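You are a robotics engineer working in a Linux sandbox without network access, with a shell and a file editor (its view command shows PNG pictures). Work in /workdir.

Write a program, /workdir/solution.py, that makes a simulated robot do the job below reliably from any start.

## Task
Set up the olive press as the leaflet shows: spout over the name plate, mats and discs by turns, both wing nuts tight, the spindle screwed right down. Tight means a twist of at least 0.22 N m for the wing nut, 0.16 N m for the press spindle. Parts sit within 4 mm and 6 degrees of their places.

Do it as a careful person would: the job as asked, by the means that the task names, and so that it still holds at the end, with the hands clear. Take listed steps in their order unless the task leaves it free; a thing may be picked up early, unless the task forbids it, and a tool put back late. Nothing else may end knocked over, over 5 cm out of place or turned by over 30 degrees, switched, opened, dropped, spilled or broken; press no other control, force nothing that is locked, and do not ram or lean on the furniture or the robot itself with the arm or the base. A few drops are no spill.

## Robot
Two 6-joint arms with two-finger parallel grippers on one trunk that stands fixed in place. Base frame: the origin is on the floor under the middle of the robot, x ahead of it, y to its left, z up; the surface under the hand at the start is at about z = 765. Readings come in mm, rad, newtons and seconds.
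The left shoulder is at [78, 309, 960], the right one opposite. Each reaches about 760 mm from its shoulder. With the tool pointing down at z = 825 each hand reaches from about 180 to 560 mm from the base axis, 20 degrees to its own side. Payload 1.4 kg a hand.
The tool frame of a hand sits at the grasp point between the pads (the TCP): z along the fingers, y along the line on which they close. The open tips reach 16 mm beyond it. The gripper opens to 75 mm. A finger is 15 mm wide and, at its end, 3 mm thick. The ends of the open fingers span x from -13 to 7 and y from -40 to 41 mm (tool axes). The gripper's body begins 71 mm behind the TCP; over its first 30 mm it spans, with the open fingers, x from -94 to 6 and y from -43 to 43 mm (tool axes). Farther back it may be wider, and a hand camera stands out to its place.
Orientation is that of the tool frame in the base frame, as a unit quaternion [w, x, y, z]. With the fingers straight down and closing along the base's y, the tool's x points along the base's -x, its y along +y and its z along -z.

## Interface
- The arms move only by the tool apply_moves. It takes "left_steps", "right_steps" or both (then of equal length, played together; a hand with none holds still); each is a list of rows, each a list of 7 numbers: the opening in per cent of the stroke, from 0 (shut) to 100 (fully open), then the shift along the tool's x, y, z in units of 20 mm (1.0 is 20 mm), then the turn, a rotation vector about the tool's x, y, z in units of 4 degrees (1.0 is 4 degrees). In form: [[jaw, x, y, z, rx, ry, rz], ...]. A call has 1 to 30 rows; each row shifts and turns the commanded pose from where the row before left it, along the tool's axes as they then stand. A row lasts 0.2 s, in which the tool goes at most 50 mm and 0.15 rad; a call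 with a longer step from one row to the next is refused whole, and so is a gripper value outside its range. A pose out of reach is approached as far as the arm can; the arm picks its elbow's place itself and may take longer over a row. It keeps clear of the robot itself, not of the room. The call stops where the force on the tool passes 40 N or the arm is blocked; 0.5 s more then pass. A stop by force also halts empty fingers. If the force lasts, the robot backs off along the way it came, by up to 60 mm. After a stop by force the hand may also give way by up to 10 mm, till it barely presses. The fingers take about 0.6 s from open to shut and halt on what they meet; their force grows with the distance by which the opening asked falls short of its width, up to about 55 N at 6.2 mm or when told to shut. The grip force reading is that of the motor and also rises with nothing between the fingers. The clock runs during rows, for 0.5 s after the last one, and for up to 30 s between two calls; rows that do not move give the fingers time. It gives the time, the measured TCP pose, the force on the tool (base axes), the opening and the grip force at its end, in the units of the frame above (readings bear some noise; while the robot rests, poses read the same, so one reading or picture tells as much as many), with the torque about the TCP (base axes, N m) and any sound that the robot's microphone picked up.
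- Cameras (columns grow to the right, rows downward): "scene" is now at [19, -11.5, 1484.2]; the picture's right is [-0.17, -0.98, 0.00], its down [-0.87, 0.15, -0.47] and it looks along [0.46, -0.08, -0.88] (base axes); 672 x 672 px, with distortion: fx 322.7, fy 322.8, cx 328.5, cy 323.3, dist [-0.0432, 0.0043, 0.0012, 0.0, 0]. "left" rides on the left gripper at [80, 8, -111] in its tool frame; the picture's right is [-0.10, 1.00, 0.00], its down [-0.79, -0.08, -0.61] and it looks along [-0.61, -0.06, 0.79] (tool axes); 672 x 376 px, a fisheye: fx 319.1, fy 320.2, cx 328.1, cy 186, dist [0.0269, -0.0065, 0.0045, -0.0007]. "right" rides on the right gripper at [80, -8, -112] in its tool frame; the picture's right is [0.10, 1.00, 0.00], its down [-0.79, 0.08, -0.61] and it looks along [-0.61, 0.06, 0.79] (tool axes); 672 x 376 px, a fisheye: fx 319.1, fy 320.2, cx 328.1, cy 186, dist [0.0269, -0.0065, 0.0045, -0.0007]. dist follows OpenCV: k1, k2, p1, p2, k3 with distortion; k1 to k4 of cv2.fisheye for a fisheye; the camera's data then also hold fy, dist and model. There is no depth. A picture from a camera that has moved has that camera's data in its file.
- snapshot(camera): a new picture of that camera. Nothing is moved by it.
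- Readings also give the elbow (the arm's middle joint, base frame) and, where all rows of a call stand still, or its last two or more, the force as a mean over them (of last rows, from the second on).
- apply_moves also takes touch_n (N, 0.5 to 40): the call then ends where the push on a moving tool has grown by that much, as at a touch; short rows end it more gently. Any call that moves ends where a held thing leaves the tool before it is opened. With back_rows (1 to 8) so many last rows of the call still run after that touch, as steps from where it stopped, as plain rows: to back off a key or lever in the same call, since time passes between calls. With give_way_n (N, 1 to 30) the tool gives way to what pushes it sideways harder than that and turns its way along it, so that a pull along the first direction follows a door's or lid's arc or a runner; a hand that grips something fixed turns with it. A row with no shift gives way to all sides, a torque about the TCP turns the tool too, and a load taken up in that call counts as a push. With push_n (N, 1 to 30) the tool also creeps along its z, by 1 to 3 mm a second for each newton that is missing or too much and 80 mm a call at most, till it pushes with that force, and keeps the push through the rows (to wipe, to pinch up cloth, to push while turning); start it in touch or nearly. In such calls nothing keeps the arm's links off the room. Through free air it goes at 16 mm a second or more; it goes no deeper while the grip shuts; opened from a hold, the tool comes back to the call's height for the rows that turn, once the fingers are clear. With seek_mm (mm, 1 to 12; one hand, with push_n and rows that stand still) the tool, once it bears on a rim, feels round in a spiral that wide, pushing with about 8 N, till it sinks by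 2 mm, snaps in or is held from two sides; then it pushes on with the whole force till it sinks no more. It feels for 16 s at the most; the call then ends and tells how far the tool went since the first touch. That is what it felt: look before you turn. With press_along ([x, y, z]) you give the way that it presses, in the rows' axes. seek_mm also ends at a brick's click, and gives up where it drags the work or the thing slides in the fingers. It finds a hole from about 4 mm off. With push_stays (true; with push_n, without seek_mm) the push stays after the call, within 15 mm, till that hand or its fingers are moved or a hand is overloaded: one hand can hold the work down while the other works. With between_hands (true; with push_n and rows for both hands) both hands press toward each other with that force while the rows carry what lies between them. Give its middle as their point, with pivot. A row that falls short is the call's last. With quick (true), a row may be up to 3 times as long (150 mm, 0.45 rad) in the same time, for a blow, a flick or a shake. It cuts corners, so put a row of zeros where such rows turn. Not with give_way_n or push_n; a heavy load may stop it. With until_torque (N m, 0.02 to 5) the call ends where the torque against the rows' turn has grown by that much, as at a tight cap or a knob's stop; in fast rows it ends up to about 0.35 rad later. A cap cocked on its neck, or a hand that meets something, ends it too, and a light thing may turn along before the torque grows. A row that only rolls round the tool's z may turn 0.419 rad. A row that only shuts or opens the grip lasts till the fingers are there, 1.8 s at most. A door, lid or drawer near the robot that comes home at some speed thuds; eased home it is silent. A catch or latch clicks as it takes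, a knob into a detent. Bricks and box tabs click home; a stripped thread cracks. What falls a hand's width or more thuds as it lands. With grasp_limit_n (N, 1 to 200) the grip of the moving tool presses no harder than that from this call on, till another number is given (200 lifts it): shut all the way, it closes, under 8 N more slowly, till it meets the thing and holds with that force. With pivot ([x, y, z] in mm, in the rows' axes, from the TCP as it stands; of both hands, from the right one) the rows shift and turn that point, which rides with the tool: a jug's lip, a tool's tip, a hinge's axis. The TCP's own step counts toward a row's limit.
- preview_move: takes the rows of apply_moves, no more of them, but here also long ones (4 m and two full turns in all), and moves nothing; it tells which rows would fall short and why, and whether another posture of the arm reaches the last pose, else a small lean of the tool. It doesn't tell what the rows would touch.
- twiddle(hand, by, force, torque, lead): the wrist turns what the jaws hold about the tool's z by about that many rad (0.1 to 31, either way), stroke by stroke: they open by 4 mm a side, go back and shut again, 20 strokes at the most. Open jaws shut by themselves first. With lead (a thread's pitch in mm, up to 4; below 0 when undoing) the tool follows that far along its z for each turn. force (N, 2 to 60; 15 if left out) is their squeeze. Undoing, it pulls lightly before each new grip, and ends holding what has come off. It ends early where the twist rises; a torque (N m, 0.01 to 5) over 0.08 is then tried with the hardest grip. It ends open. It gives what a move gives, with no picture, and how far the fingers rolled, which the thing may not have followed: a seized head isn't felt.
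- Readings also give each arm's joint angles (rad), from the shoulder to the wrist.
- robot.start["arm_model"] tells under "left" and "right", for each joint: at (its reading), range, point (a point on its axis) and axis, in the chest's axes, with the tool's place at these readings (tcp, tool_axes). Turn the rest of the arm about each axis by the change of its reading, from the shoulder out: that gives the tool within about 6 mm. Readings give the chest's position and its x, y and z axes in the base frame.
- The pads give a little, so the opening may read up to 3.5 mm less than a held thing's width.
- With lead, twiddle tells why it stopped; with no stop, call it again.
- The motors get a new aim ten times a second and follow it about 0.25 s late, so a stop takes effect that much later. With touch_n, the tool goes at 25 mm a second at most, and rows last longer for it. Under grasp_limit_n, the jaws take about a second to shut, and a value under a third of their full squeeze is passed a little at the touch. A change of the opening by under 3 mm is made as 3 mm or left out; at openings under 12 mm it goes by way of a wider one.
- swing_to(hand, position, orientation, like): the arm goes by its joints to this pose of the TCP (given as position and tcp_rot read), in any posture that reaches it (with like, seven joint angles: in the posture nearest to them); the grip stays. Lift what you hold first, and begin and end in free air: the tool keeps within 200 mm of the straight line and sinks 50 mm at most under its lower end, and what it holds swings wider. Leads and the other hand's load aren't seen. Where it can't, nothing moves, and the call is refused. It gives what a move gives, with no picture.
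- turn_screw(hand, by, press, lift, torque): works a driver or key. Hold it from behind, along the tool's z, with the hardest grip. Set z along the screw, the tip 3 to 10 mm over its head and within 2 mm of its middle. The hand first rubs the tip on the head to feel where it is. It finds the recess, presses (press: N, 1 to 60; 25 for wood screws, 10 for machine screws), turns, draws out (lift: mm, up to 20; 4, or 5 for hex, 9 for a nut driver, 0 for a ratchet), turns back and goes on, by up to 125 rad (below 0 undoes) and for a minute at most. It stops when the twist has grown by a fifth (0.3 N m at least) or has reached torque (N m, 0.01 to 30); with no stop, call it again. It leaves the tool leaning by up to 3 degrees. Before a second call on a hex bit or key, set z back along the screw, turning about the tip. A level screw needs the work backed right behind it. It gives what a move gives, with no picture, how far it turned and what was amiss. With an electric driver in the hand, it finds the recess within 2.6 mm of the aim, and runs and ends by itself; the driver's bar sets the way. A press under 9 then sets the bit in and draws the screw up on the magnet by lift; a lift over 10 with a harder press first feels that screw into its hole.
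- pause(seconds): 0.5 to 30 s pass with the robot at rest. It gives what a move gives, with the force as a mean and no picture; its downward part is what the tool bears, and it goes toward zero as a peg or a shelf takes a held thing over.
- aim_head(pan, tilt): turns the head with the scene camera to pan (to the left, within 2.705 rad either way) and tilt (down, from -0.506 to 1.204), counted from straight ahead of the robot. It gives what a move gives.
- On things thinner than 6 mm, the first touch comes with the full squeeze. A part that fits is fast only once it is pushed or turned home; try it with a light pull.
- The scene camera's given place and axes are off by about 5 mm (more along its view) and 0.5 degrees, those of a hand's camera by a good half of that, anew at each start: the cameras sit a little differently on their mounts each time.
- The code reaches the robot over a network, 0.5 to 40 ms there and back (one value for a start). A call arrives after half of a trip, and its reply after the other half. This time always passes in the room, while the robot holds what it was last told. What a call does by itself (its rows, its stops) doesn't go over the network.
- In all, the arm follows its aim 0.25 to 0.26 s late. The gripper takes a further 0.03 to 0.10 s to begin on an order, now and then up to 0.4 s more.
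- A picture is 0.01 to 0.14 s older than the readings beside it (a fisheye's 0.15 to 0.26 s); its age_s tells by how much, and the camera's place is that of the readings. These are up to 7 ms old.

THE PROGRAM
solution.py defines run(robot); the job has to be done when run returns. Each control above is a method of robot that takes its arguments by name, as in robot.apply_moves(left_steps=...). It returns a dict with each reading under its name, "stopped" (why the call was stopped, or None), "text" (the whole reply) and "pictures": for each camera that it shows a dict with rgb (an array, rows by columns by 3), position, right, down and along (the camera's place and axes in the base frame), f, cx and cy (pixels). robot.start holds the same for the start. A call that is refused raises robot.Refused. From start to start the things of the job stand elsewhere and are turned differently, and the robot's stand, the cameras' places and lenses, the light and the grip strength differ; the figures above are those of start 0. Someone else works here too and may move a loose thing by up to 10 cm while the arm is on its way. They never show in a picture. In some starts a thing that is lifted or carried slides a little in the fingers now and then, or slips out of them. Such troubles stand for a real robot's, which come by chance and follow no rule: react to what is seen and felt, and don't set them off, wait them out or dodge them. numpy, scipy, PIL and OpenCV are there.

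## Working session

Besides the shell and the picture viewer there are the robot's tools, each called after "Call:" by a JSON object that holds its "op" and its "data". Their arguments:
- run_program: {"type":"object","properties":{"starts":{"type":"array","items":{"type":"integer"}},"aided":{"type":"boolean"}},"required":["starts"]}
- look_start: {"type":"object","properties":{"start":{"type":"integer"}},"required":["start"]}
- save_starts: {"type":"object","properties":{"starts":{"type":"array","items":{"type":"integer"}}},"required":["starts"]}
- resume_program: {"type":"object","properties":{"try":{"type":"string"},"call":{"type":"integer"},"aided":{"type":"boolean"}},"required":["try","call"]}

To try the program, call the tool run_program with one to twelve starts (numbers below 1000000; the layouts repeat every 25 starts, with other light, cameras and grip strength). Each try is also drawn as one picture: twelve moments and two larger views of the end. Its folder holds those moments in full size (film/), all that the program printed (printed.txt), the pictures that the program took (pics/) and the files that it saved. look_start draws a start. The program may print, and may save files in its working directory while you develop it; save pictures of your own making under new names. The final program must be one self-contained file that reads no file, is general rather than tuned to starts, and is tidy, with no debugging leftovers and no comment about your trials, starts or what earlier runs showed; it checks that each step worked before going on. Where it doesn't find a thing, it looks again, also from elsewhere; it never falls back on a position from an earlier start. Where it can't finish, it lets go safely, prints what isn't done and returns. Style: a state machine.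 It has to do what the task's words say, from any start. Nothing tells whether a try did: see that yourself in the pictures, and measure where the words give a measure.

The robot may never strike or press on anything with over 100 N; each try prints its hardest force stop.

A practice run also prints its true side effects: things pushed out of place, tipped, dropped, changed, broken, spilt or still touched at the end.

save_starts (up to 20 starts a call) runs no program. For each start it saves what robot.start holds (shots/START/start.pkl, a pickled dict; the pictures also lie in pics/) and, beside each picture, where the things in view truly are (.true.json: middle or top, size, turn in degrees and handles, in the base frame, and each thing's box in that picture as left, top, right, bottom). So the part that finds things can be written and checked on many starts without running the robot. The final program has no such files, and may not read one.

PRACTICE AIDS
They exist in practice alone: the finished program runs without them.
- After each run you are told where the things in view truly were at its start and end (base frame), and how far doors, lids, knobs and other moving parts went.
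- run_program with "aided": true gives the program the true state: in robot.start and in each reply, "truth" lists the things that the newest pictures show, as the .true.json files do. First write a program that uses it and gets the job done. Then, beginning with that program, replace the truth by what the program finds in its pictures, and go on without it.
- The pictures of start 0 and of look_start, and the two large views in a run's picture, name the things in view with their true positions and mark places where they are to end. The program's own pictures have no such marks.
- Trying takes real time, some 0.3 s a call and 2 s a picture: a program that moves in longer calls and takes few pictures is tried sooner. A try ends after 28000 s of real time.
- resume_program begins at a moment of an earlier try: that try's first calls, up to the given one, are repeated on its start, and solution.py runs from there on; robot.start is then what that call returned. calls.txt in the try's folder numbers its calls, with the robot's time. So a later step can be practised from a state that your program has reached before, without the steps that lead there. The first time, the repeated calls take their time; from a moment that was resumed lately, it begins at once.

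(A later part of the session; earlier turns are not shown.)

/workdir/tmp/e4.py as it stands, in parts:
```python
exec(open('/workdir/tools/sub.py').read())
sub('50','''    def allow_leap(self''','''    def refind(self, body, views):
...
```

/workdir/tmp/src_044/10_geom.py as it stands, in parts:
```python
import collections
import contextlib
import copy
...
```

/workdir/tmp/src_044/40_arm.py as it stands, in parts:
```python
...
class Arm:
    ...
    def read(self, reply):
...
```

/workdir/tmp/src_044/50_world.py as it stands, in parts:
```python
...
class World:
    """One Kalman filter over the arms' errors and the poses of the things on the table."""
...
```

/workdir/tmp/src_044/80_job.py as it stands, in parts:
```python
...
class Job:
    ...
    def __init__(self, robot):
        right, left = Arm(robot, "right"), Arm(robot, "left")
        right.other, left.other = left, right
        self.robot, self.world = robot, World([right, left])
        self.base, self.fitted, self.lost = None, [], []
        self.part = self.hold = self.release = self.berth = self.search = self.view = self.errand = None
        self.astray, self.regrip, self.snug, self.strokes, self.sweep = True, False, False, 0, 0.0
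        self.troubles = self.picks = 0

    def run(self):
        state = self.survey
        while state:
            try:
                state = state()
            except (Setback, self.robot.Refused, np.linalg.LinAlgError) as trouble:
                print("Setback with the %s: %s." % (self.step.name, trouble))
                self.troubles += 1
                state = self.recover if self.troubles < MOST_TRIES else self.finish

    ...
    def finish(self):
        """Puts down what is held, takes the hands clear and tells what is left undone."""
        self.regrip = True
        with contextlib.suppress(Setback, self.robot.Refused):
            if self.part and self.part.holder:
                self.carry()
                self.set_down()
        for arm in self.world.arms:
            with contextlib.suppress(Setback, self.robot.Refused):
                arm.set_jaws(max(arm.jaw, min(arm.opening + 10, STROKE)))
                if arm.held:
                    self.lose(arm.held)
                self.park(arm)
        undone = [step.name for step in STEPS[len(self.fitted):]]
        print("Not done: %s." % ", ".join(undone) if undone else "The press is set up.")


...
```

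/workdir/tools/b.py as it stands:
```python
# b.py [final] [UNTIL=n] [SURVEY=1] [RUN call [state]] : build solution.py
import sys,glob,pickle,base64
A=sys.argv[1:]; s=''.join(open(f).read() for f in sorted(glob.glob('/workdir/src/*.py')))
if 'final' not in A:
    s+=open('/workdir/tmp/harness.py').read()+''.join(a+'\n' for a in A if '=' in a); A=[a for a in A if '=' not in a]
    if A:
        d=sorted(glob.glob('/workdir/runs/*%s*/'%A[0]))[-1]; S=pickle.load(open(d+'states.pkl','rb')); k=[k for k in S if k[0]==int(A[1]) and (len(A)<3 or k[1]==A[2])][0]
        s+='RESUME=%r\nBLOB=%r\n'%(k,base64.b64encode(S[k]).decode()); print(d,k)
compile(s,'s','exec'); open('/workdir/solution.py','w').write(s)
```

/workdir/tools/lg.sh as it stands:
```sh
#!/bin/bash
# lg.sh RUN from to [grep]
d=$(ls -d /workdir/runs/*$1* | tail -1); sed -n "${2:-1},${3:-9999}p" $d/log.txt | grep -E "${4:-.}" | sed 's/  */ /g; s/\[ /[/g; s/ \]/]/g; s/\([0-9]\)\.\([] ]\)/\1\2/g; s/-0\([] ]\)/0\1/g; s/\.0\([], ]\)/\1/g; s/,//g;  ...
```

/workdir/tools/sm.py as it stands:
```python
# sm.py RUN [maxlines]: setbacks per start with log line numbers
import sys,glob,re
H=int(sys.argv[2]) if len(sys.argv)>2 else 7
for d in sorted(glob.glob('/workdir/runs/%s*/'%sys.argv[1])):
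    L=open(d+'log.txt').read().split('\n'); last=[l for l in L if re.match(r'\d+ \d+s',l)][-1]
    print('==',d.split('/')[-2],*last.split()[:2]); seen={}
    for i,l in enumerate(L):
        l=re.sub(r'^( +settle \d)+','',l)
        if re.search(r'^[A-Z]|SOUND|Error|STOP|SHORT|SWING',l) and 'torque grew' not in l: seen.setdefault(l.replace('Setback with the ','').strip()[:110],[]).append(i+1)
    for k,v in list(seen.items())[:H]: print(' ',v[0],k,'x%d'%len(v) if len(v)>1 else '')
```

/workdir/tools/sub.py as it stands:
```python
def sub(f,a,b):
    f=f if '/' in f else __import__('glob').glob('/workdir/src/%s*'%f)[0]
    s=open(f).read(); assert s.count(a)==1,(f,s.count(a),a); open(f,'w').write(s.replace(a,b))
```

```bash
cd /workdir; python - <<'E'
exec(open('/workdir/tools/sub.py').read())
sub('10','import collections\n','''"""Sets up the olive press: pan, pin, mats and discs by turns, block, beam, both wing nuts and the spindle.

Things are found by fitting edge models of them to the cameras' pictures. One Kalman filter holds their poses
together with the errors of the soft arms, so that each picture improves both. The state machine is Job, at the end:

    survey -> locate -> pick -> carry -> fit -> inspect -> (reach -> screw) -> ... -> finish

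with choose between the steps, set_down for a new grip and recover after whatever did not work.
Lengths are in mm, forces in N and torques in N m; poses are 4 x 4 matrices in the base frame.
"""
import collections
''')
sub('80','''        self.robot, self.world = robot, World([right, left])
''','''        self.robot, self.world = robot, World([right, left])
        # A fit or a plan with nothing to go by ends in one of the last two.
        self.hitches = (Setback, robot.Refused, ValueError, IndexError)
''')
sub('80','except (Setback, self.robot.Refused, np.linalg.LinAlgError) as trouble:','except self.hitches as trouble:')
s=open('src/80_job.py').read().replace('contextlib.suppress(Setback, self.robot.Refused)','contextlib.suppress(*self.hitches)'); open('src/80_job.py','w').write(s)
E
cat tmp/harness.py | cut -c1-260
```

```text
# ===== DEV HARNESS =====
import resource, pickle, time, traceback, io, base64, zlib, sys
np.set_printoptions(precision=1,suppress=True,linewidth=190)
U6=np.array([1,1,1,57.3,57.3,57.3])
NAMES={'press part tray':'tray','olive press base':'base','oil pan':'pan','centre pin':'pin','steel disc':'disc','filled olive mat':'mat','pressing block':'block','cross beam':'beam','wing nut':'nut','press spindle':'spindle'}
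G_=globals(); CH={}
class Rec:
    def __init__(s,r): s.r=r; s.start=r.start; s.Refused=r.Refused; s.log=[]; s.last=r.start; s.n=0; s.truth=None; s.trace=open('trace.txt','w',buffering=1)
    def apply_moves(s,**k):
        if s.n>=G_.get('LAST',1e9): raise Halt
        h='left' if 'left_steps' in k else 'right'; j=getattr(s,'job',None); c=j and CH.get(len(j.fitted))
        if c and c[0]=='drop' and j.part and j.part.holder and j.part.holder.hand==h and c[1] in [f.name for f in traceback.extract_stack()]:
            del CH[len(j.fitted)]; rows=k[h+'_steps']; n=min(int(c[2]*len(rows))+1,26); o=min(100,(j.part.holder.opening+12)/.75)
            L=dict(s.r.apply_moves(**{h+'_steps':rows[:n]+[[o]+r[1:] for r in rows[n:n+1]]+[[o]+[0]*6,[0]*7]})); s.n+=1; s.last=L; L['stopped']='DROPPED %s at %s'%(c,L[h+'_position']); return L
        s.n+=1; s.last=L=s.r.apply_moves(**k)
        s.trace.write('%d %s %s rows%d %s pos%s open %.1f grip %.0f F%s tz %.2f\n'%(s.n,h[0],'<'.join(f.name for f in traceback.extract_stack()[-3:-8:-1] if f.name not in('follow','trace','w','run')),len(k[h+'_steps']),{a:b for a,b in k.items() if 'steps' not 
        if L['stopped']: print('  STOP',s.n,L['stopped'][:130])
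        if 'out of reach' in L['text']: print('  SHORT',s.n,[l for l in L['text'].split('\n') if 'out of reach' in l][0][-130:])
        if G_.get('TEXT'): s.trace.write(L['text'][:600]+'\n')
        for l in L['text'].split('\n'):
            if 'sound' in l or 'heard' in l: print('  SOUND',s.n,l)
        return L
    def swing_to(s,**k):
        s.n+=1; h=k['hand']; b=np.array(s.last[h+'_position'])
        try: s.last=L=s.r.swing_to(**k)
        except s.Refused as e: print('  SWING refused',s.n,str(e)[:200]); raise
        d=np.array(L[h+'_position'])-b; s.trace.write('%d %s swing %s open %.1f %s\n'%(s.n,h[0],d,L[h+'_opening'],L['stopped'] or ''))
        if L['stopped'] or np.linalg.norm(d)>6: print('  SWING',s.n,d,L['stopped'])
        return L
    def flush(s):
        with open('log%03d.pkl'%((len(s.log)-1)//60*60),'ab') as f: pickle.dump([s.log[-1]],f)
        s.log[-1]=None
    def aim_head(s,**k): s.n+=1; return s.r.aim_head(**k)
    def snapshot(s,camera):
        r=s.r.snapshot(camera=camera); s.n+=1; s.truth=r.get('truth'); p=dict(r['pictures'][camera]); p['rgb']=cv2.imencode('.webp',np.asarray(p['rgb'],np.uint8),[cv2.IMWRITE_WEBP_QUALITY,101 if LOSSLESS else 95])[1]
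        if s.log: s.flush()
        s.log.append(dict(pic=p,cam=camera,n=s.n,truth=s.truth)); return r
LOSSLESS=True
def table_():
    d={id(v):('g',k) for k,v in G_.items() if isinstance(v,(type,Shape)) and getattr(v,'__module__',None) in(Body.__module__,Grip.__module__)}
    d.update({id(v):('s',k) for k,v in SHAPES.items()}); d.update({id(v):('t',k) for k,v in enumerate(TRAYS)}); return d
def freeze(job):
    tb=table_()
    class P(pickle.Pickler):
        def persistent_id(s,o): return ('r',0) if o is job.robot else ('n',0) if isinstance(o,View) else tb.get(id(o))
    d=dict(job.__dict__)
    if d['berth']: b=d['berth']; d['berth']=Berth.__new__(Berth); d['berth'].body,d['berth'].rises=b.body,b.rises
    f=io.BytesIO(); P(f).dump(d); return zlib.compress(f.getvalue())
def thaw(blob,robot):
    class U(pickle.Unpickler):
        def persistent_load(s,i): return robot if i[0]=='r' else None if i[0]=='n' else {'g':G_,'s':SHAPES,'t':TRAYS}[i[0]][i[1]]
    job=Job.__new__(Job); job.__dict__.update(U(io.BytesIO(zlib.decompress(blob))).load()); a,b=job.world.arms; a.other,b.other=b,a
    for x in(a,b): x.__dict__.setdefault("mishaps",[])
    job.__dict__.setdefault("regrip",False); job.__dict__.setdefault("lost",[]); [x.__dict__.setdefault('angles',[s*x.q[0],x.q[1],0.,x.q[2],x.q[3],np.pi/2-s*x.q[4],-s*x.q[5]]) for x,s in ((a,1),(b,-1))]; job.troubles=0; return job
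class Halt(BaseException): pass
def halt(): raise Halt
def truth_of(R,b,base=None):
    T=[t for t in R.truth or [] if NAMES.get(t['name'])==b.name]
    if not T: return ''
    t=min(T,key=lambda t:np.linalg.norm(t['centre']-b.p)); return 'TRUE %s z%s y%d t%d'%(t['centre'][:2],t['foot_top_z'][0],t['yaw'],t['tilt'])
def at(b): return '%s y%.0f t%.1f'%(b.p,np.degrees(yaw_of(b.T)),tilt_of(b.T))
def instrument(R,states):
    t0=time.time()
    def wrap_(owner,name,after=None,before=None):
        f=getattr(owner,name) if owner else G_[name]
        def w(*a,**k):
            c=before(*a) if before else None
            r=f(*a,**k)
            if after: after(r,c,*a)
            return r
        w.__name__=name
        setattr(owner,name,w) if owner else G_.__setitem__(name,w)
    for n in('survey','choose','locate','pick','carry','set_down','fit','inspect','reach','screw','recover','finish'):
        def before(job,n=n):
            if not job.search: states[R.n,n]=freeze(job)
            if len(job.fitted)>=G_.get('UNTIL',99) or (G_.get('SURVEY') and n=='choose' and not job.search): raise Halt
            if G_.get('CHAOS')==3 and n=='fit' and len(job.fitted)==11: print('SPINDLE OVER SEAT'); raise Halt
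            if n=='inspect' or n=='recover': pickle.dump(states,open('states.pkl','wb')); R.trace.write('RSS %d MB\n'%(resource.getrusage(0).ru_maxrss/1024))
            c=CH.get(len(job.fitted))
            if c and c[0]!='drop' and c[1]==n:
                del CH[len(job.fitted)]
                if c[0]=='astray': job.astray=True
                if c[0]=='lose': job.lose(job.part)
                if c[0]=='regrip': job.troubles=1
                if c[0]=='quit': job.troubles=99
                raise Setback('CHAOS %s'%(c,))
            if G_.get('CHAOS') and n=='choose' and job.strokes and not c and not job.astray and not job.search: job.accept(job.part)
            if n in('choose','reach'): return
            x=''
            if n in('pick','fit','set_down','screw'):
                h=job.hold; T=job.part.T@h.turn@h.grip.T if n=='pick' else h.arm.T; z=T[:3,2]; x='%s w%d o%d p%.0f h%.0f'%(h.arm.hand,h.grip.width,h.opening,np.degrees(np.arccos(-z[2])),np.degrees(np.arctan2(z[1],z[0])))
            print('%d %ds %s %s %s'%(R.n,time.time()-t0,n.upper(),job.step.name if len(job.fitted)<len(STEPS) else '',x))
        wrap_(Job,n,before=before)
    def looked(v,c,W,arm,*a):
        R.log[-1].update(T=v.T,tool=arm.T,free=np.packbits(v.free),bodies=[(b.name,b.T) for b in W.bodies],seen=[(b.name,*s) for b,s in v.seen.items()])
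        b=R.job.part; f=lambda b:'%s %.2f/%d'%(b.name,*v.seen.get(b,(0,0)))
        bad=' LOW '+','.join(f(x) for x in v.seen if v.refutes(x,25)) if any(v.refutes(x,25) for x in v.seen) else ''
        if len(R.job.fitted)<len(STEPS) and R.job.step.onto=='pin' and v.seen.get(R.job.receiver): bad=' '+f(R.job.receiver)+' %s'%R.job.mouth[:2]+bad
        if b and b in W.bodies and c is not None: print('  [%d]%s %s d%s %s %s%s'%(len(R.log)-1,arm.hand[0],f(b),'%.1f/%.1f'%tuple(np.linalg.norm((difference(b.T,c)*U6).reshape(2,3),axis=1)),at(b),truth_of(R,b),bad))
        else: print('  [%d]%s'%(len(R.log)-1,arm.hand[0]),*[f(x) for x in W.named('tray','base')],bad)
    wrap_(World,'look',looked,lambda W,*a:R.job.part.T if R.job.part else None)
    wrap_(Search,'find',lambda r,c,S,*a:[print('  found',b.name,at(b)) for b in S.world.bodies[c:]],lambda S,*a:len(S.world.bodies))
    wrap_(None,'close_on',lambda r,c,h,T,s:print('  closed %.1f miss %s'%(h.arm.opening,h.arm.miss(T))))
    wrap_(None,'lower_into',lambda r,c,arm,S,m:print('  lower',r,'mouth',m,'from',c,'to',arm.miss(S)),lambda arm,S,m:arm.miss(moved(S,m)))
    wrap_(Arm,'settle',lambda r,c,arm,T,*a:a and print('  settle',R.n-c,end=''),lambda *a:R.n)
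    wrap_(None,'start_thread',lambda r,c,arm,*a:(print('  thread',r,at(arm.held)),G_.get('HALT') and halt()))
    wrap_(None,'wind',lambda r,c,arm,ax,d,*a:print('  wind %s %.0f tz %.2f open %.1f'%(arm.hand[0],d,arm.torque[2],arm.opening)))
def run(robot):
    if 'ONLY' in G_: ALL=STEPS; Job.missing=lambda s,n:sum(t.name==n for t in ALL)-len(s.world.named(n)); G_['STEPS']=tuple(STEPS[i] for i in ONLY)
    if G_.get('CHAOS'):
        g=np.random.default_rng(int(np.asarray(robot.start['pictures']['left']['rgb']).sum()))
        for i in range(12):
            u=g.random()
            if u<(.3 if 2<=i<=6 or i in(9,10) else .5): CH[i]=('drop',str(g.choice(['pick','carry','fit'],p=[.15,.65,.2])),round(g.uniform(.2,1),2))
            elif u>1-.12*(CHAOS==1): CH[i]=[('astray','fit'),('astray','reach' if i>8 else 'pick'),('lose','inspect') if i<9 else ('regrip','fit'),('regrip','fit'),('regrip','fit')][g.integers(5)]
        if CHAOS==3:
            CH.clear(); CH.update({i:('drop','carry',round(g.uniform(.02,.22),2)) for i in range(12) if g.random()<(.25 if 2<=i<=6 else .4 if i in(9,10) else .55)})
        if 11 not in CH and CHAOS==1: CH[11]=('quit','fit')
    R=Rec(robot); states={}; FN=Job.run.__code__.co_filename; instrument(R,states); out=sys.stdout; hit=set()
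    try:
        M=sys.monitoring; M.use_tool_id(1,'c')
        def line(c,n):
            if c.co_filename==FN: hit.add((c.co_qualname,n))
            return M.DISABLE
        M.register_callback(1,M.events.LINE,line); M.set_events(1,M.events.LINE)
    except Exception as e: print('no coverage',e)
    with open('log.txt','w',buffering=1) as f, contextlib.redirect_stdout(f):
        try:
            if 'BLOB' in G_:
                R.job=job=thaw(base64.b64decode(BLOB),R); R.n=RESUME[0]; job.view=job.world.arms[0].view() if 0 else View(VIEWPIC(robot)); first=[getattr(job,RESUME[1])]; sv=job.survey
                job.survey=lambda:(job.__dict__.pop('survey'),first[0])[1]
            else: R.job=job=Job(R)
            job.run()
        except Halt: pass
        except Exception: traceback.print_exc(file=f); traceback.print_exc(file=out)
    pickle.dump(hit,open('cover.pkl','wb')); print(open('log.txt').read().strip().split('\n')[-1][:100])
    R.log and R.flush(); pickle.dump(states,open('states.pkl','wb'))
def VIEWPIC(robot): return dict(rgb=np.zeros((376,672,3)),f=319,cx=328,cy=186,model='fisheye',dist=[.027,0,0,0],right=[1,0,0],down=[0,1,0],along=[0,0,1],position=[0,0,0])
```

```bash
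cd /workdir; python - <<'E'
s=open('tmp/harness.py').read()
s=s.replace("round(g.uniform(.02,.22),2)) for i in range(12) if g.random()<(.25 if 2<=i<=6 else .4 if i in(9,10) else .55)})","round(g.uniform(.05,.3),2)) for i in range(12) if g.random()<(.12 if i in(0,2,3,4,5,6) else .3 if i in(7,8) else .65)})")
open('tmp/harness.py','w').write(s)
E
cp -r src tmp/src_045; python tools/b.py CHAOS=3
```

```text
(no output)
```

Call:
{"op": "run_program", "data": {"starts": [100,101,102,103,105,107,112,116,119,124], "aided": true}}

```text
start 100: the program ran to its end; ended at 1205 s after 478 calls; force stops 0; side effects: press screw is still touched; picture: runs/045_start100/film.png
truly, at the start (base frame, mm): olive press base middle [511.0, -60.0, 846.0], turned -90.0 degrees; oil pan middle [345.0, 235.0, 783.0], turned -18.0 degrees; centre pin middle [346.0, 129.0, 809.0], turned -88.0 degrees; steel disc middle [536.0, 140.0, 787.0], turned -88.0 degrees; filled olive mat middle [436.0, 136.0, 791.0], turned -88.0 degrees; steel disc middle [443.0, 237.0, 787.0], turned -88.0 degrees; filled olive mat middle [538.0, 240.0, 791.0], turned -88.0 degrees; filled olive mat middle [426.0, -238.0, 791.0], turned -91.0 degrees; cross beam middle [330.0, -306.0, 791.0], turned -91.0 degrees; pressing block middle [529.0, -357.0, 786.0], turned -91.0 degrees; wing nut middle [415.0, -316.0, 784.0], turned -21.0 degrees; wing nut middle [392.0, -364.0, 784.0], turned 168.0 degrees; press spindle middle [571.0, -277.0, 786.0], turned -128.0 degrees; press part tray middle [430.0, -308.0, 780.0], turned -91.0 degrees; press part tray middle [439.0, 202.0, 778.0], turned -88.0 degrees; wire napkin holder middle [630.0, 545.0, 811.0], turned 166.0 degrees
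truly, at the end (base frame, mm): olive press base middle [511.0, -60.0, 846.0], turned -90.0 degrees; oil pan middle [497.0, -60.0, 807.0], turned -90.0 degrees; steel disc middle [512.0, -60.0, 844.0], turned -128.0 degrees; filled olive mat middle [512.0, -59.0, 835.0], turned -169.0 degrees; steel disc middle [513.0, -60.0, 826.0], turned -21.0 degrees; filled olive mat middle [513.0, -61.0, 853.0], turned -167.0 degrees; filled olive mat middle [511.0, -61.0, 817.0], turned 166.0 degrees; cross beam middle [511.0, -60.0, 907.0], turned -90.0 degrees; pressing block middle [513.0, -60.0, 873.0], turned -3.0 degrees; wing nut middle [511.0, 15.0, 936.0], turned -19.0 degrees; wing nut middle [512.0, -135.0, 936.0], turned 140.0 degrees; press spindle middle [508.0, -62.0, 955.0], turned -69.0 degrees; olive press leaflet middle [738.0, -52.0, 898.0], turned -91.0 degrees; press part tray middle [427.0, -308.0, 780.0], turned -91.0 degrees; press part tray middle [439.0, 201.0, 778.0], turned -88.0 degrees; wire napkin holder middle [630.0, 545.0, 811.0], turned 166.0 degrees
SPINDLE OVER SEAT

start 101: the program ran to its end; ended at 1768 s after 675 calls; force stops 0; side effects: press screw is still touched; picture: runs/045_start101/film.png
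truly, at the start (base frame, mm): olive press base middle [511.0, -60.0, 846.0], turned -90.0 degrees; oil pan middle [333.0, 232.0, 783.0], turned -20.0 degrees; centre pin middle [330.0, 126.0, 809.0], turned -90.0 degrees; steel disc middle [520.0, 129.0, 787.0], turned -90.0 degrees; filled olive mat middle [420.0, 130.0, 791.0], turned -90.0 degrees; steel disc middle [431.0, 230.0, 787.0], turned -90.0 degrees; filled olive mat middle [526.0, 229.0, 791.0], turned -90.0 degrees; filled olive mat middle [426.0, -238.0, 791.0], turned -91.0 degrees; cross beam middle [330.0, -306.0, 791.0], turned -91.0 degrees; pressing block middle [640.0, -352.0, 778.0], turned -125.0 degrees; wing nut middle [465.0, -325.0, 784.0], turned -70.0 degrees; wing nut middle [383.0, -398.0, 784.0], turned -127.0 degrees; press spindle middle [531.0, -250.0, 803.0], turned -81.0 degrees; press part tray middle [430.0, -308.0, 780.0], turned -91.0 degrees; press part tray middle [426.0, 195.0, 778.0], turned -90.0 degrees; wire napkin holder middle [630.0, 545.0, 811.0], turned 166.0 degrees
truly, at the end (base frame, mm): olive press base middle [511.0, -60.0, 846.0], turned -90.0 degrees; oil pan middle [496.0, -60.0, 807.0], turned -90.0 degrees; steel disc middle [512.0, -61.0, 826.0], turned -108.0 degrees; filled olive mat middle [511.0, -60.0, 835.0], turned -100.0 degrees; steel disc middle [511.0, -59.0, 844.0], turned -29.0 degrees; filled olive mat middle [511.0, -60.0, 853.0], turned -82.0 degrees; filled olive mat middle [511.0, -60.0, 817.0], turned -21.0 degrees; cross beam middle [511.0, -60.0, 907.0], turned 90.0 degrees; pressing block middle [510.0, -60.0, 873.0], turned -155.0 degrees; wing nut middle [511.0, -135.0, 936.0], turned -59.0 degrees; wing nut middle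 [511.0, 15.0, 936.0], turned -159.0 degrees; press spindle middle [511.0, -61.0, 957.0], turned -130.0 degrees; olive press leaflet middle [734.0, -78.0, 898.0], turned -88.0 degrees; press part tray middle [430.0, -308.0, 780.0], turned -91.0 degrees; press part tray middle [426.0, 195.0, 778.0], turned -90.0 degrees; wire napkin holder middle [630.0, 545.0, 811.0], turned 166.0 degrees
SPINDLE OVER SEAT

start 102: the program ran to its end; ended at 1599 s after 596 calls; force stops 0; side effects: press screw is still touched; picture: runs/045_start102/film.png
truly, at the start (base frame, mm): olive press base middle [511.0, -60.0, 846.0], turned -90.0 degrees; oil pan middle [344.0, 237.0, 783.0], turned -19.0 degrees; centre pin middle [343.0, 131.0, 809.0], turned -89.0 degrees; steel disc middle [533.0, 138.0, 787.0], turned -89.0 degrees; filled olive mat middle [433.0, 137.0, 791.0], turned -89.0 degrees; steel disc middle [442.0, 237.0, 787.0], turned -89.0 degrees; filled olive mat middle [537.0, 238.0, 791.0], turned -89.0 degrees; filled olive mat middle [426.0, -238.0, 791.0], turned -91.0 degrees; cross beam middle [313.0, -327.0, 791.0], turned 77.0 degrees; pressing block middle [616.0, -320.0, 778.0], turned -175.0 degrees; wing nut middle [389.0, -307.0, 784.0], turned 91.0 degrees; wing nut middle [485.0, -406.0, 784.0], turned 167.0 degrees; press spindle middle [531.0, -250.0, 803.0], turned -81.0 degrees; press part tray middle [430.0, -308.0, 780.0], turned -91.0 degrees; press part tray middle [438.0, 202.0, 778.0], turned -89.0 degrees; wire napkin holder middle [630.0, 545.0, 811.0], turned 166.0 degrees
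truly, at the end (base frame, mm): olive press base middle [511.0, -60.0, 846.0], turned -90.0 degrees; oil pan middle [496.0, -60.0, 807.0], turned -90.0 degrees; steel disc middle [512.0, -60.0, 826.0], turned -127.0 degrees; filled olive mat middle [510.0, -59.0, 835.0], turned -82.0 degrees; steel disc middle [511.0, -59.0, 844.0], turned -154.0 degrees; filled olive mat middle [512.0, -60.0, 853.0], turned 141.0 degrees; filled olive mat middle [511.0, -59.0, 817.0], turned -104.0 degrees; cross beam middle [511.0, -61.0, 907.0], turned 90.0 degrees; pressing block middle [511.0, -58.0, 873.0], turned -92.0 degrees; wing nut middle [511.0, -135.0, 936.0], turned -40.0 degrees; wing nut middle [511.0, 15.0, 936.0], turned -161.0 degrees; press spindle middle [510.0, -61.0, 955.0], turned -110.0 degrees; olive press leaflet middle [717.0, -52.0, 898.0], turned -89.0 degrees; press part tray middle [430.0, -310.0, 780.0], turned -91.0 degrees; press part tray middle [438.0, 202.0, 778.0], turned -89.0 degrees; wire napkin holder middle [630.0, 545.0, 811.0], turned 166.0 degrees
SPINDLE OVER SEAT

start 103: the program ran to its end; ended at 1238 s after 484 calls; force stops 0; side effects: press screw is still touched; picture: runs/045_start103/film.png
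truly, at the start (base frame, mm): olive press base middle [511.0, -60.0, 846.0], turned -90.0 degrees; oil pan middle [349.0, 230.0, 783.0], turned -21.0 degrees; centre pin middle [345.0, 124.0, 809.0], turned -91.0 degrees; steel disc middle [535.0, 125.0, 787.0], turned -91.0 degrees; filled olive mat middle [435.0, 127.0, 791.0], turned -91.0 degrees; steel disc middle [447.0, 227.0, 787.0], turned -91.0 degrees; filled olive mat middle [542.0, 225.0, 791.0], turned -91.0 degrees; filled olive mat middle [426.0, -238.0, 791.0], turned -91.0 degrees; cross beam middle [251.0, -340.0, 781.0], turned -92.0 degrees; pressing block middle [529.0, -357.0, 786.0], turned -91.0 degrees; wing nut middle [392.0, -327.0, 784.0], turned 99.0 degrees; wing nut middle [406.0, -395.0, 784.0], turned -112.0 degrees; press spindle middle [531.0, -250.0, 803.0], turned -81.0 degrees; press part tray middle [430.0, -308.0, 780.0], turned -91.0 degrees; press part tray middle [441.0, 192.0, 778.0], turned -91.0 degrees; wire napkin holder middle [630.0, 545.0, 811.0], turned 166.0 degrees
truly, at the end (base frame, mm): olive press base middle [511.0, -60.0, 846.0], turned -90.0 degrees; oil pan middle [496.0, -60.0, 807.0], turned -91.0 degrees; steel disc middle [512.0, -60.0, 826.0], turned -61.0 degrees; filled olive mat middle [510.0, -60.0, 835.0], turned -77.0 degrees; steel disc middle [512.0, -60.0, 844.0], turned -21.0 degrees; filled olive mat middle [511.0, -60.0, 853.0], turned -151.0 degrees; filled olive mat middle [510.0, -60.0, 817.0], turned -22.0 degrees; cross beam middle [510.0, -60.0, 907.0], turned 90.0 degrees; pressing block middle [512.0, -59.0, 873.0], turned -1.0 degrees; wing nut middle [511.0, -135.0, 936.0], turned 10.0 degrees; wing nut middle [511.0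, 15.0, 936.0], turned -20.0 degrees; press spindle middle [510.0, -61.0, 954.0], turned -119.0 degrees; olive press leaflet middle [724.0, -61.0, 898.0], turned -89.0 degrees; press part tray middle [430.0, -308.0, 780.0], turned -91.0 degrees; press part tray middle [442.0, 190.0, 778.0], turned -91.0 degrees; wire napkin holder middle [630.0, 545.0, 811.0], turned 166.0 degrees
SPINDLE OVER SEAT

start 105: the program ran to its end; ended at 3653 s after 685 calls; force stops 0; side effects: press pin on the floor; picture: runs/045_start105/film.png
truly, at the start (base frame, mm): olive press base middle [545.0, -6.0, 846.0], turned -90.0 degrees; oil pan middle [381.0, 277.0, 783.0], turned -20.0 degrees; centre pin middle [380.0, 171.0, 809.0], turned -90.0 degrees; steel disc middle [570.0, 176.0, 787.0], turned -90.0 degrees; filled olive mat middle [470.0, 176.0, 791.0], turned -90.0 degrees; steel disc middle [480.0, 276.0, 787.0], turned -90.0 degrees; filled olive mat middle [575.0, 276.0, 791.0], turned -90.0 degrees; filled olive mat middle [476.0, -188.0, 791.0], turned -91.0 degrees; cross beam middle [375.0, -367.0, 788.0], turned 92.0 degrees; pressing block middle [579.0, -307.0, 786.0], turned -91.0 degrees; wing nut middle [465.0, -266.0, 784.0], turned -21.0 degrees; wing nut middle [485.0, -343.0, 784.0], turned 92.0 degrees; press spindle middle [581.0, -200.0, 803.0], turned -81.0 degrees; press part tray middle [475.0, 241.0, 778.0], turned -90.0 degrees; press part tray middle [480.0, -258.0, 780.0], turned -91.0 degrees
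truly, at the end (base frame, mm): olive press base middle [545.0, -6.0, 846.0], turned -90.0 degrees; oil pan middle [530.0, -6.0, 807.0], turned -90.0 degrees; centre pin middle [476.0, -45.0, 6.0], turned -24.0 degrees; steel disc middle [570.0, 176.0, 787.0], turned -90.0 degrees; filled olive mat middle [470.0, 176.0, 791.0], turned -90.0 degrees; steel disc middle [480.0, 276.0, 787.0], turned -90.0 degrees; filled olive mat middle [575.0, 276.0, 791.0], turned -90.0 degrees; filled olive mat middle [476.0, -188.0, 791.0], turned -91.0 degrees; cross beam middle [375.0, -367.0, 788.0], turned 92.0 degrees; pressing block middle [579.0, -307.0, 786.0], turned -91.0 degrees; wing nut middle [465.0, -266.0, 784.0], turned -21.0 degrees; wing nut middle [485.0, -343.0, 784.0], turned 92.0 degrees; press spindle middle [581.0, -200.0, 803.0], turned -81.0 degrees; press part tray middle [480.0, -258.0, 780.0], turned -91.0 degrees; press part tray middle [475.0, 241.0, 778.0], turned -90.0 degrees
Not done: pin, mat, disc, mat, disc, mat, block, beam, nut, nut, spindle.

start 107: the program ran to its end; ended at 1190 s after 462 calls; force stops 0; side effects: press screw is still touched; picture: runs/045_start107/film.png
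truly, at the start (base frame, mm): olive press base middle [511.0, -60.0, 846.0], turned -90.0 degrees; oil pan middle [338.0, 224.0, 783.0], turned -16.0 degrees; centre pin middle [343.0, 118.0, 809.0], turned -86.0 degrees; steel disc middle [532.0, 136.0, 787.0], turned -86.0 degrees; filled olive mat middle [432.0, 129.0, 791.0], turned -86.0 degrees; steel disc middle [436.0, 230.0, 787.0], turned -86.0 degrees; filled olive mat middle [530.0, 236.0, 791.0], turned -86.0 degrees; filled olive mat middle [426.0, -238.0, 791.0], turned -91.0 degrees; cross beam middle [350.0, -352.0, 790.0], turned 92.0 degrees; pressing block middle [529.0, -357.0, 786.0], turned -91.0 degrees; wing nut middle [424.0, -294.0, 784.0], turned 4.0 degrees; wing nut middle [464.0, -409.0, 784.0], turned -90.0 degrees; press spindle middle [531.0, -250.0, 803.0], turned -81.0 degrees; press part tray middle [430.0, -308.0, 780.0], turned -91.0 degrees; press part tray middle [433.0, 194.0, 778.0], turned -86.0 degrees; wire napkin holder middle [630.0, 545.0, 811.0], turned 166.0 degrees
truly, at the end (base frame, mm): olive press base middle [511.0, -60.0, 846.0], turned -90.0 degrees; oil pan middle [496.0, -60.0, 807.0], turned -90.0 degrees; steel disc middle [511.0, -60.0, 826.0], turned -83.0 degrees; filled olive mat middle [511.0, -59.0, 835.0], turned -140.0 degrees; steel disc middle [510.0, -60.0, 844.0], turned -134.0 degrees; filled olive mat middle [510.0, -60.0, 853.0], turned -134.0 degrees; filled olive mat middle [512.0, -60.0, 817.0], turned -41.0 degrees; cross beam middle [510.0, -59.0, 907.0], turned -90.0 degrees; pressing block middle [511.0, -59.0, 873.0], turned 11.0 degrees; wing nut middle [511.0, -135.0, 936.0], turned 11.0 degrees; wing nut middle [511.0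, 15.0, 936.0], turned -20.0 degrees; press spindle middle [512.0, -60.0, 960.0], turned -130.0 degrees; olive press leaflet middle [723.0, -67.0, 898.0], turned -90.0 degrees; press part tray middle [430.0, -308.0, 780.0], turned -91.0 degrees; press part tray middle [433.0, 194.0, 778.0], turned -86.0 degrees; wire napkin holder middle [630.0, 545.0, 811.0], turned 166.0 degrees
SPINDLE OVER SEAT

start 112: the program ran to its end; ended at 1248 s after 483 calls; force stops 0; side effects: press screw is still touched; picture: runs/045_start112/film.png
truly, at the start (base frame, mm): olive press base middle [511.0, -60.0, 846.0], turned -90.0 degrees; oil pan middle [336.0, 237.0, 783.0], turned -18.0 degrees; centre pin middle [338.0, 131.0, 809.0], turned -88.0 degrees; steel disc middle [528.0, 143.0, 787.0], turned -88.0 degrees; filled olive mat middle [428.0, 140.0, 791.0], turned -88.0 degrees; steel disc middle [434.0, 240.0, 787.0], turned -88.0 degrees; filled olive mat middle [529.0, 243.0, 791.0], turned -88.0 degrees; filled olive mat middle [426.0, -238.0, 791.0], turned -91.0 degrees; cross beam middle [262.0, -371.0, 782.0], turned -88.0 degrees; pressing block middle [529.0, -357.0, 786.0], turned -91.0 degrees; wing nut middle [478.0, -301.0, 784.0], turned -170.0 degrees; wing nut middle [378.0, -360.0, 784.0], turned 169.0 degrees; press spindle middle [531.0, -250.0, 803.0], turned -81.0 degrees; press part tray middle [430.0, -308.0, 780.0], turned -91.0 degrees; press part tray middle [430.0, 205.0, 778.0], turned -88.0 degrees; olive press leaflet middle [708.0, -57.0, 898.0], turned -92.0 degrees
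truly, at the end (base frame, mm): olive press base middle [511.0, -60.0, 846.0], turned -90.0 degrees; oil pan middle [497.0, -60.0, 807.0], turned -90.0 degrees; steel disc middle [511.0, -60.0, 844.0], turned -133.0 degrees; filled olive mat middle [511.0, -61.0, 853.0], turned -58.0 degrees; steel disc middle [512.0, -61.0, 826.0], turned 153.0 degrees; filled olive mat middle [511.0, -61.0, 835.0], turned -169.0 degrees; filled olive mat middle [511.0, -60.0, 817.0], turned -142.0 degrees; cross beam middle [511.0, -60.0, 907.0], turned -89.0 degrees; pressing block middle [511.0, -60.0, 873.0], turned -21.0 degrees; wing nut middle [511.0, -135.0, 936.0], turned 140.0 degrees; wing nut middle [511.0, 15.0, 936.0], turned 160.0 degrees; press spindle middle [513.0, -60.0, 956.0], turned -150.0 degrees; olive press leaflet middle [708.0, -57.0, 898.0], turned -92.0 degrees; press part tray middle [430.0, -308.0, 780.0], turned -91.0 degrees; press part tray middle [430.0, 205.0, 778.0], turned -88.0 degrees; wire napkin holder middle [630.0, 545.0, 811.0], turned 166.0 degrees
SPINDLE OVER SEAT

start 116: the program ran to its end; ended at 1411 s after 530 calls; force stops 0; side effects: press screw is still touched; picture: runs/045_start116/film.png
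truly, at the start (base frame, mm): olive press base middle [552.0, -14.0, 846.0], turned -89.0 degrees; oil pan middle [358.0, 249.0, 784.0], turned -98.0 degrees; centre pin middle [378.0, 175.0, 809.0], turned -91.0 degrees; steel disc middle [569.0, 175.0, 787.0], turned -91.0 degrees; filled olive mat middle [469.0, 177.0, 791.0], turned -91.0 degrees; steel disc middle [481.0, 277.0, 787.0], turned -91.0 degrees; filled olive mat middle [576.0, 275.0, 791.0], turned -91.0 degrees; filled olive mat middle [476.0, -188.0, 791.0], turned -91.0 degrees; cross beam middle [340.0, -275.0, 789.0], turned 75.0 degrees; pressing block middle [579.0, -307.0, 786.0], turned -91.0 degrees; wing nut middle [492.0, -263.0, 784.0], turned 58.0 degrees; wing nut middle [478.0, -326.0, 784.0], turned 9.0 degrees; press spindle middle [581.0, -200.0, 803.0], turned -81.0 degrees; press part tray middle [475.0, 242.0, 778.0], turned -91.0 degrees; press part tray middle [480.0, -258.0, 780.0], turned -91.0 degrees
truly, at the end (base frame, mm): olive press base middle [552.0, -14.0, 846.0], turned -89.0 degrees; oil pan middle [537.0, -14.0, 807.0], turned -89.0 degrees; steel disc middle [551.0, -14.0, 826.0], turned -114.0 degrees; filled olive mat middle [551.0, -13.0, 835.0], turned -151.0 degrees; steel disc middle [552.0, -14.0, 844.0], turned -170.0 degrees; filled olive mat middle [552.0, -14.0, 853.0], turned -37.0 degrees; filled olive mat middle [552.0, -14.0, 817.0], turned -34.0 degrees; cross beam middle [552.0, -13.0, 907.0], turned 91.0 degrees; pressing block middle [551.0, -13.0, 873.0], turned -62.0 degrees; wing nut middle [553.0, -89.0, 936.0], turned 12.0 degrees; wing nut middle [551.0, 61.0, 936.0], turned -18.0 degrees; press spindle middle [554.0, -16.0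, 953.0], turned -120.0 degrees; olive press leaflet middle [771.0, -29.0, 898.0], turned -89.0 degrees; press part tray middle [480.0, -258.0, 780.0], turned -91.0 degrees; press part tray middle [475.0, 242.0, 778.0], turned -91.0 degrees
SPINDLE OVER SEAT

start 119: the program ran to its end; ended at 1581 s after 639 calls; force stops 0; side effects: press screw is still touched; picture: runs/045_start119/film.png
truly, at the start (base frame, mm): olive press base middle [511.0, -60.0, 846.0], turned -90.0 degrees; oil pan middle [322.0, 231.0, 783.0], turned -88.0 degrees; centre pin middle [332.0, 131.0, 809.0], turned -95.0 degrees; steel disc middle [522.0, 120.0, 787.0], turned -95.0 degrees; filled olive mat middle [423.0, 129.0, 791.0], turned -95.0 degrees; steel disc middle [441.0, 227.0, 787.0], turned -95.0 degrees; filled olive mat middle [536.0, 219.0, 791.0], turned -95.0 degrees; filled olive mat middle [426.0, -238.0, 791.0], turned -91.0 degrees; cross beam middle [321.0, -240.0, 790.0], turned -101.0 degrees; pressing block middle [613.0, -363.0, 778.0], turned 120.0 degrees; wing nut middle [459.0, -328.0, 784.0], turned -162.0 degrees; wing nut middle [383.0, -385.0, 784.0], turned 89.0 degrees; press spindle middle [531.0, -250.0, 803.0], turned -81.0 degrees; press part tray middle [433.0, 193.0, 778.0], turned -95.0 degrees; press part tray middle [430.0, -308.0, 780.0], turned -91.0 degrees; wire napkin holder middle [630.0, 545.0, 811.0], turned 166.0 degrees
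truly, at the end (base frame, mm): olive press base middle [511.0, -60.0, 846.0], turned -90.0 degrees; oil pan middle [496.0, -61.0, 807.0], turned -90.0 degrees; steel disc middle [510.0, -59.0, 826.0], turned -115.0 degrees; filled olive mat middle [510.0, -61.0, 835.0], turned -154.0 degrees; steel disc middle [512.0, -60.0, 844.0], turned 176.0 degrees; filled olive mat middle [511.0, -60.0, 853.0], turned -129.0 degrees; filled olive mat middle [511.0, -61.0, 817.0], turned -153.0 degrees; cross beam middle [511.0, -61.0, 907.0], turned -90.0 degrees; pressing block middle [511.0, -61.0, 873.0], turned -130.0 degrees; wing nut middle [511.0, 15.0, 936.0], turned 161.0 degrees; wing nut middle [511.0, -135.0, 936.0], turned 141.0 degrees; press spindle middle [510.0, -61.0, 959.0], turned -130.0 degrees; olive press leaflet middle [738.0, -52.0, 898.0], turned -99.0 degrees; press part tray middle [430.0, -308.0, 780.0], turned -91.0 degrees; press part tray middle [433.0, 193.0, 778.0], turned -95.0 degrees; wire napkin holder middle [630.0, 545.0, 811.0], turned 166.0 degrees
SPINDLE OVER SEAT

start 124: the program ran to its end; ended at 1187 s after 456 calls; force stops 0; side effects: press screw is still touched; picture: runs/045_start124/film.png
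truly, at the start (base frame, mm): olive press base middle [511.0, -60.0, 846.0], turned -90.0 degrees; oil pan middle [333.0, 230.0, 783.0], turned -19.0 degrees; centre pin middle [333.0, 123.0, 809.0], turned -89.0 degrees; steel disc middle [523.0, 132.0, 787.0], turned -89.0 degrees; filled olive mat middle [423.0, 130.0, 791.0], turned -89.0 degrees; steel disc middle [431.0, 230.0, 787.0], turned -89.0 degrees; filled olive mat middle [526.0, 232.0, 791.0], turned -89.0 degrees; filled olive mat middle [426.0, -238.0, 791.0], turned -91.0 degrees; cross beam middle [299.0, -332.0, 790.0], turned -76.0 degrees; pressing block middle [529.0, -357.0, 786.0], turned -91.0 degrees; wing nut middle [419.0, -343.0, 784.0], turned -168.0 degrees; wing nut middle [440.0, -411.0, 784.0], turned -24.0 degrees; press spindle middle [532.0, -225.0, 803.0], turned -28.0 degrees; press part tray middle [430.0, -308.0, 780.0], turned -91.0 degrees; press part tray middle [427.0, 195.0, 778.0], turned -89.0 degrees; wire napkin holder middle [630.0, 545.0, 811.0], turned 166.0 degrees
truly, at the end (base frame, mm): olive press base middle [511.0, -60.0, 846.0], turned -90.0 degrees; oil pan middle [496.0, -61.0, 807.0], turned -88.0 degrees; steel disc middle [511.0, -61.0, 826.0], turned -90.0 degrees; filled olive mat middle [510.0, -60.0, 835.0], turned 162.0 degrees; steel disc middle [509.0, -62.0, 844.0], turned -157.0 degrees; filled olive mat middle [510.0, -61.0, 853.0], turned -140.0 degrees; filled olive mat middle [511.0, -61.0, 817.0], turned -42.0 degrees; cross beam middle [510.0, -60.0, 907.0], turned 89.0 degrees; pressing block middle [510.0, -60.0, 873.0], turned -106.0 degrees; wing nut middle [511.0, 15.0, 936.0], turned 160.0 degrees; wing nut middle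 [510.0, -135.0, 936.0], turned 10.0 degrees; press spindle middle [507.0, -64.0, 958.0], turned 60.0 degrees; olive press leaflet middle [719.0, -69.0, 898.0], turned -85.0 degrees; press part tray middle [430.0, -309.0, 780.0], turned -91.0 degrees; press part tray middle [427.0, 195.0, 778.0], turned -89.0 degrees; wire napkin holder middle [630.0, 545.0, 811.0], turned 166.0 degrees
SPINDLE OVER SEAT
```

```bash
cd /workdir; python tools/sm.py 045 | cut -c1-150 | sed 's/; the commanded.*//' | head -130
```

```text
== 045_start100 475 2512s
  38 pin: DROPPED ('drop', 'carry', 0.15) at [375.2, 99.4, 876.1]. 
  65 mat: DROPPED ('drop', 'carry', 0.17) at [439.3, -175.3, 864.7]. 
  73 mat: something is in the fingers' way. 
  178 nut: DROPPED ('drop', 'carry', 0.29) at [479.4, -295.1, 884.2]. 
  203 spindle: DROPPED ('drop', 'carry', 0.14) at [521.1, -276.9, 906.8]. 
  214 SPINDLE OVER SEAT 
== 045_start101 673 3882s
  42 pin: DROPPED ('drop', 'carry', 0.09) at [397.4, 77.3, 876.6]. 
  170 beam: it does not go onto the base. x2
  232 nut: DROPPED ('drop', 'carry', 0.26) at [502.1, -250.5, 879.4]. 
  257 spindle: DROPPED ('drop', 'carry', 0.27) at [510.0, -203.9, 996.4]. 
  268 SPINDLE OVER SEAT 
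== 045_start102 594 3095s
  40 pin: DROPPED ('drop', 'carry', 0.13) at [367.5, 119.8, 882.8]. 
  67 mat: DROPPED ('drop', 'carry', 0.17) at [446.4, -207.0, 859.3]. 
  135 block: it is not where it was. 
  143 block: it lies otherwise than it seemed. 
  150 block: DROPPED ('drop', 'carry', 0.12) at [614.7, -368.0, 870.2]. 
  185 nut: DROPPED ('drop', 'carry', 0.27) at [428.7, -208.6, 868.3]. 
  207 nut: it is not where it was. x2
== 045_start103 482 2712s
  38 pin: DROPPED ('drop', 'carry', 0.28) at [400.8, 58.8, 890.0]. 
  192 SPINDLE OVER SEAT 
== 045_start105 682 6750s
  38 pin: DROPPED ('drop', 'carry', 0.29) at [457.2, 113.9, 884.1]. 
  66 pin: no grip takes it to its seat. x9
  88 pin: it is not where it was. x3
  118 pin: the fingers shut to 0 mm, not 12. 
  378 Not done: pin, mat, disc, mat, disc, mat, block, beam, nut, nut, spindle. 
== 045_start107 460 2547s
  36 pin: DROPPED ('drop', 'carry', 0.24) at [377.6, 88.1, 891.8]. 
  125 block: DROPPED ('drop', 'carry', 0.17) at [541.6, -336.5, 881.0]. 
  148 beam: DROPPED ('drop', 'carry', 0.27) at [358.1, -307.4, 843.4]. 
  171 nut: DROPPED ('drop', 'carry', 0.23) at [433.3, -280.1, 924.5]. 
  210 SPINDLE OVER SEAT 
== 045_start112 481 2597s
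  38 pin: DROPPED ('drop', 'carry', 0.07) at [349.9, 115.3, 866.7]. 
  77 mat: DROPPED ('drop', 'carry', 0.22) at [441.7, 34.8, 891.2]. 
  133 beam: it is not where it was. 
  170 nut: DROPPED ('drop', 'carry', 0.29) at [522.8, -221.8, 907.6]. 
  210 spindle: DROPPED ('drop', 'carry', 0.16) at [523.2, -218.6, 951.0]. 
  218 spindle: it lies otherwise than it seemed. 
  225 SPINDLE OVER SEAT 
== 045_start116 528 2901s
  38 pin: DROPPED ('drop', 'carry', 0.29) at [496.7, 71.0, 910.8]. 
  123 mat: DROPPED ('drop', 'carry', 0.05) at [583.9, 226.9, 865.9]. 
  187 nut: DROPPED ('drop', 'carry', 0.26) at [544.3, -209.5, 884.6]. 
  206 nut: it lies otherwise than it seemed. 
  238 SPINDLE OVER SEAT 
== 045_start119 637 2961s
  38 pin: DROPPED ('drop', 'carry', 0.06) at [370.3, 115.3, 879.9]. 
  70 pin: it does not go onto the pan. 
  107 mat: DROPPED ('drop', 'carry', 0.18) at [444.5, -213.9, 853.1]. 
  219 nut: DROPPED ('drop', 'carry', 0.05) at [391.0, -372.0, 822.3]. 
  244 spindle: DROPPED ('drop', 'carry', 0.08) at [534.3, -235.3, 905.0]. 
  252 spindle: it is not where it was. x2
  268 spindle: it lies otherwise than it seemed. x2
== 045_start124 454 2541s
  38 pin: DROPPED ('drop', 'carry', 0.26) at [415.4, 51.5, 890.5]. 
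  129 block: DROPPED ('drop', 'carry', 0.21) at [521.2, -286.1, 868.8]. 
  164 nut: DROPPED ('drop', 'carry', 0.07) at [447.5, -329.1, 827.7]. 
  203 SPINDLE OVER SEAT 
```

```bash
cd /workdir; W=150 tools/lg.sh 045_start105 30 75
```

```text
46 744s INSPECT pan 
 [10]r pan 0.66/128 d1.2/1.2 [542.7 -3.9 797.1] y0 t1 T [530 -6] z797 y-90 t0
 [11]l pan 0.80/272 d0.8/0.6 [542.9 -3.1 797] y0 t0.4 T [530 -6] z797 y-90 t0
48 752s PICK pin left w12 o28 p35 h-20
 [12]l pin 0.57/47 d0.4/0.7 [377.5 173.1 772.7] y-20 t0.8 T [380 171] z773 y-90 t0
 closed 10.9 miss [-0.2 0.4 -0.2]
 [13]l pin 0.63/52 d13.2/12.6 [364.2 179.1 800.5] y-22 t12.6 T [378 171] z801 y-90 t1
59 778s CARRY pin 
Setback with the pin: DROPPED ('drop' 'carry' 0.29) at [457.2 113.9 884.1].
61 785s RECOVER pin 
62 786s LOCATE pin 
 [14]l base 0.67/147 tray 0.70/185 tray 0.62/86 
66 794s LOCATE pin 
 [15]l base 0.69/117 tray 0.77/158 tray 0.45/77 
69 805s LOCATE pin 
 [16]l base 0.67/200 tray 0.70/197 tray 0.63/76 
72 819s LOCATE pin 
 [17]l base 0.66/107 tray 0.77/219 tray 0.57/115 
75 838s LOCATE pin 
 [18]r base 0.63/212 tray 0.59/40 tray 0.61/155 
80 873s LOCATE pin 
 [19]r base 0.67/104 tray 0.68/136 tray 0.73/191 
83 943s LOCATE pin 
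 [20]l base 0.60/153 tray 0.79/127 tray 0.44/6 
88 1006s LOCATE pin 
 [21]r base 0.78/72 tray 0.70/141 tray 0.71/160 
93 1067s LOCATE pin 
 [22]r base 0.61/235 tray 0.67/48 tray 0.69/127 
96 1126s LOCATE pin 
 [23]l base 0.64/86 tray 0.72/182 tray 0.39/79 
101 1205s LOCATE pin 
 [24]r base 0.84/10 tray 0.00/0 tray 0.74/90 
106 1265s LOCATE pin 
 [25]l base 0.62/141 tray 0.85/118 tray 0.47/106 
111 1340s LOCATE pin 
 found pin [711.7 -13.7 775] y-2 t5.0
Setback with the pin: no grip takes it to its seat.
111 1405s RECOVER pin 
111 1405s LOCATE pin 
 [26]r base 0.61/262 tray 0.70/198 tray 0.58/75 
116 1433s LOCATE pin 
 [27]r base 0.56/222 tray 0.69/165 tray 0.63/97 
119 1443s LOCATE pin 
 [28]l base 0.65/108 tray 0.77/219 tray 0.57/116 
124 1465s LOCATE pin 
 [29]l base 0.61/155 tray 0.80/126 tray 0.43/7 
```

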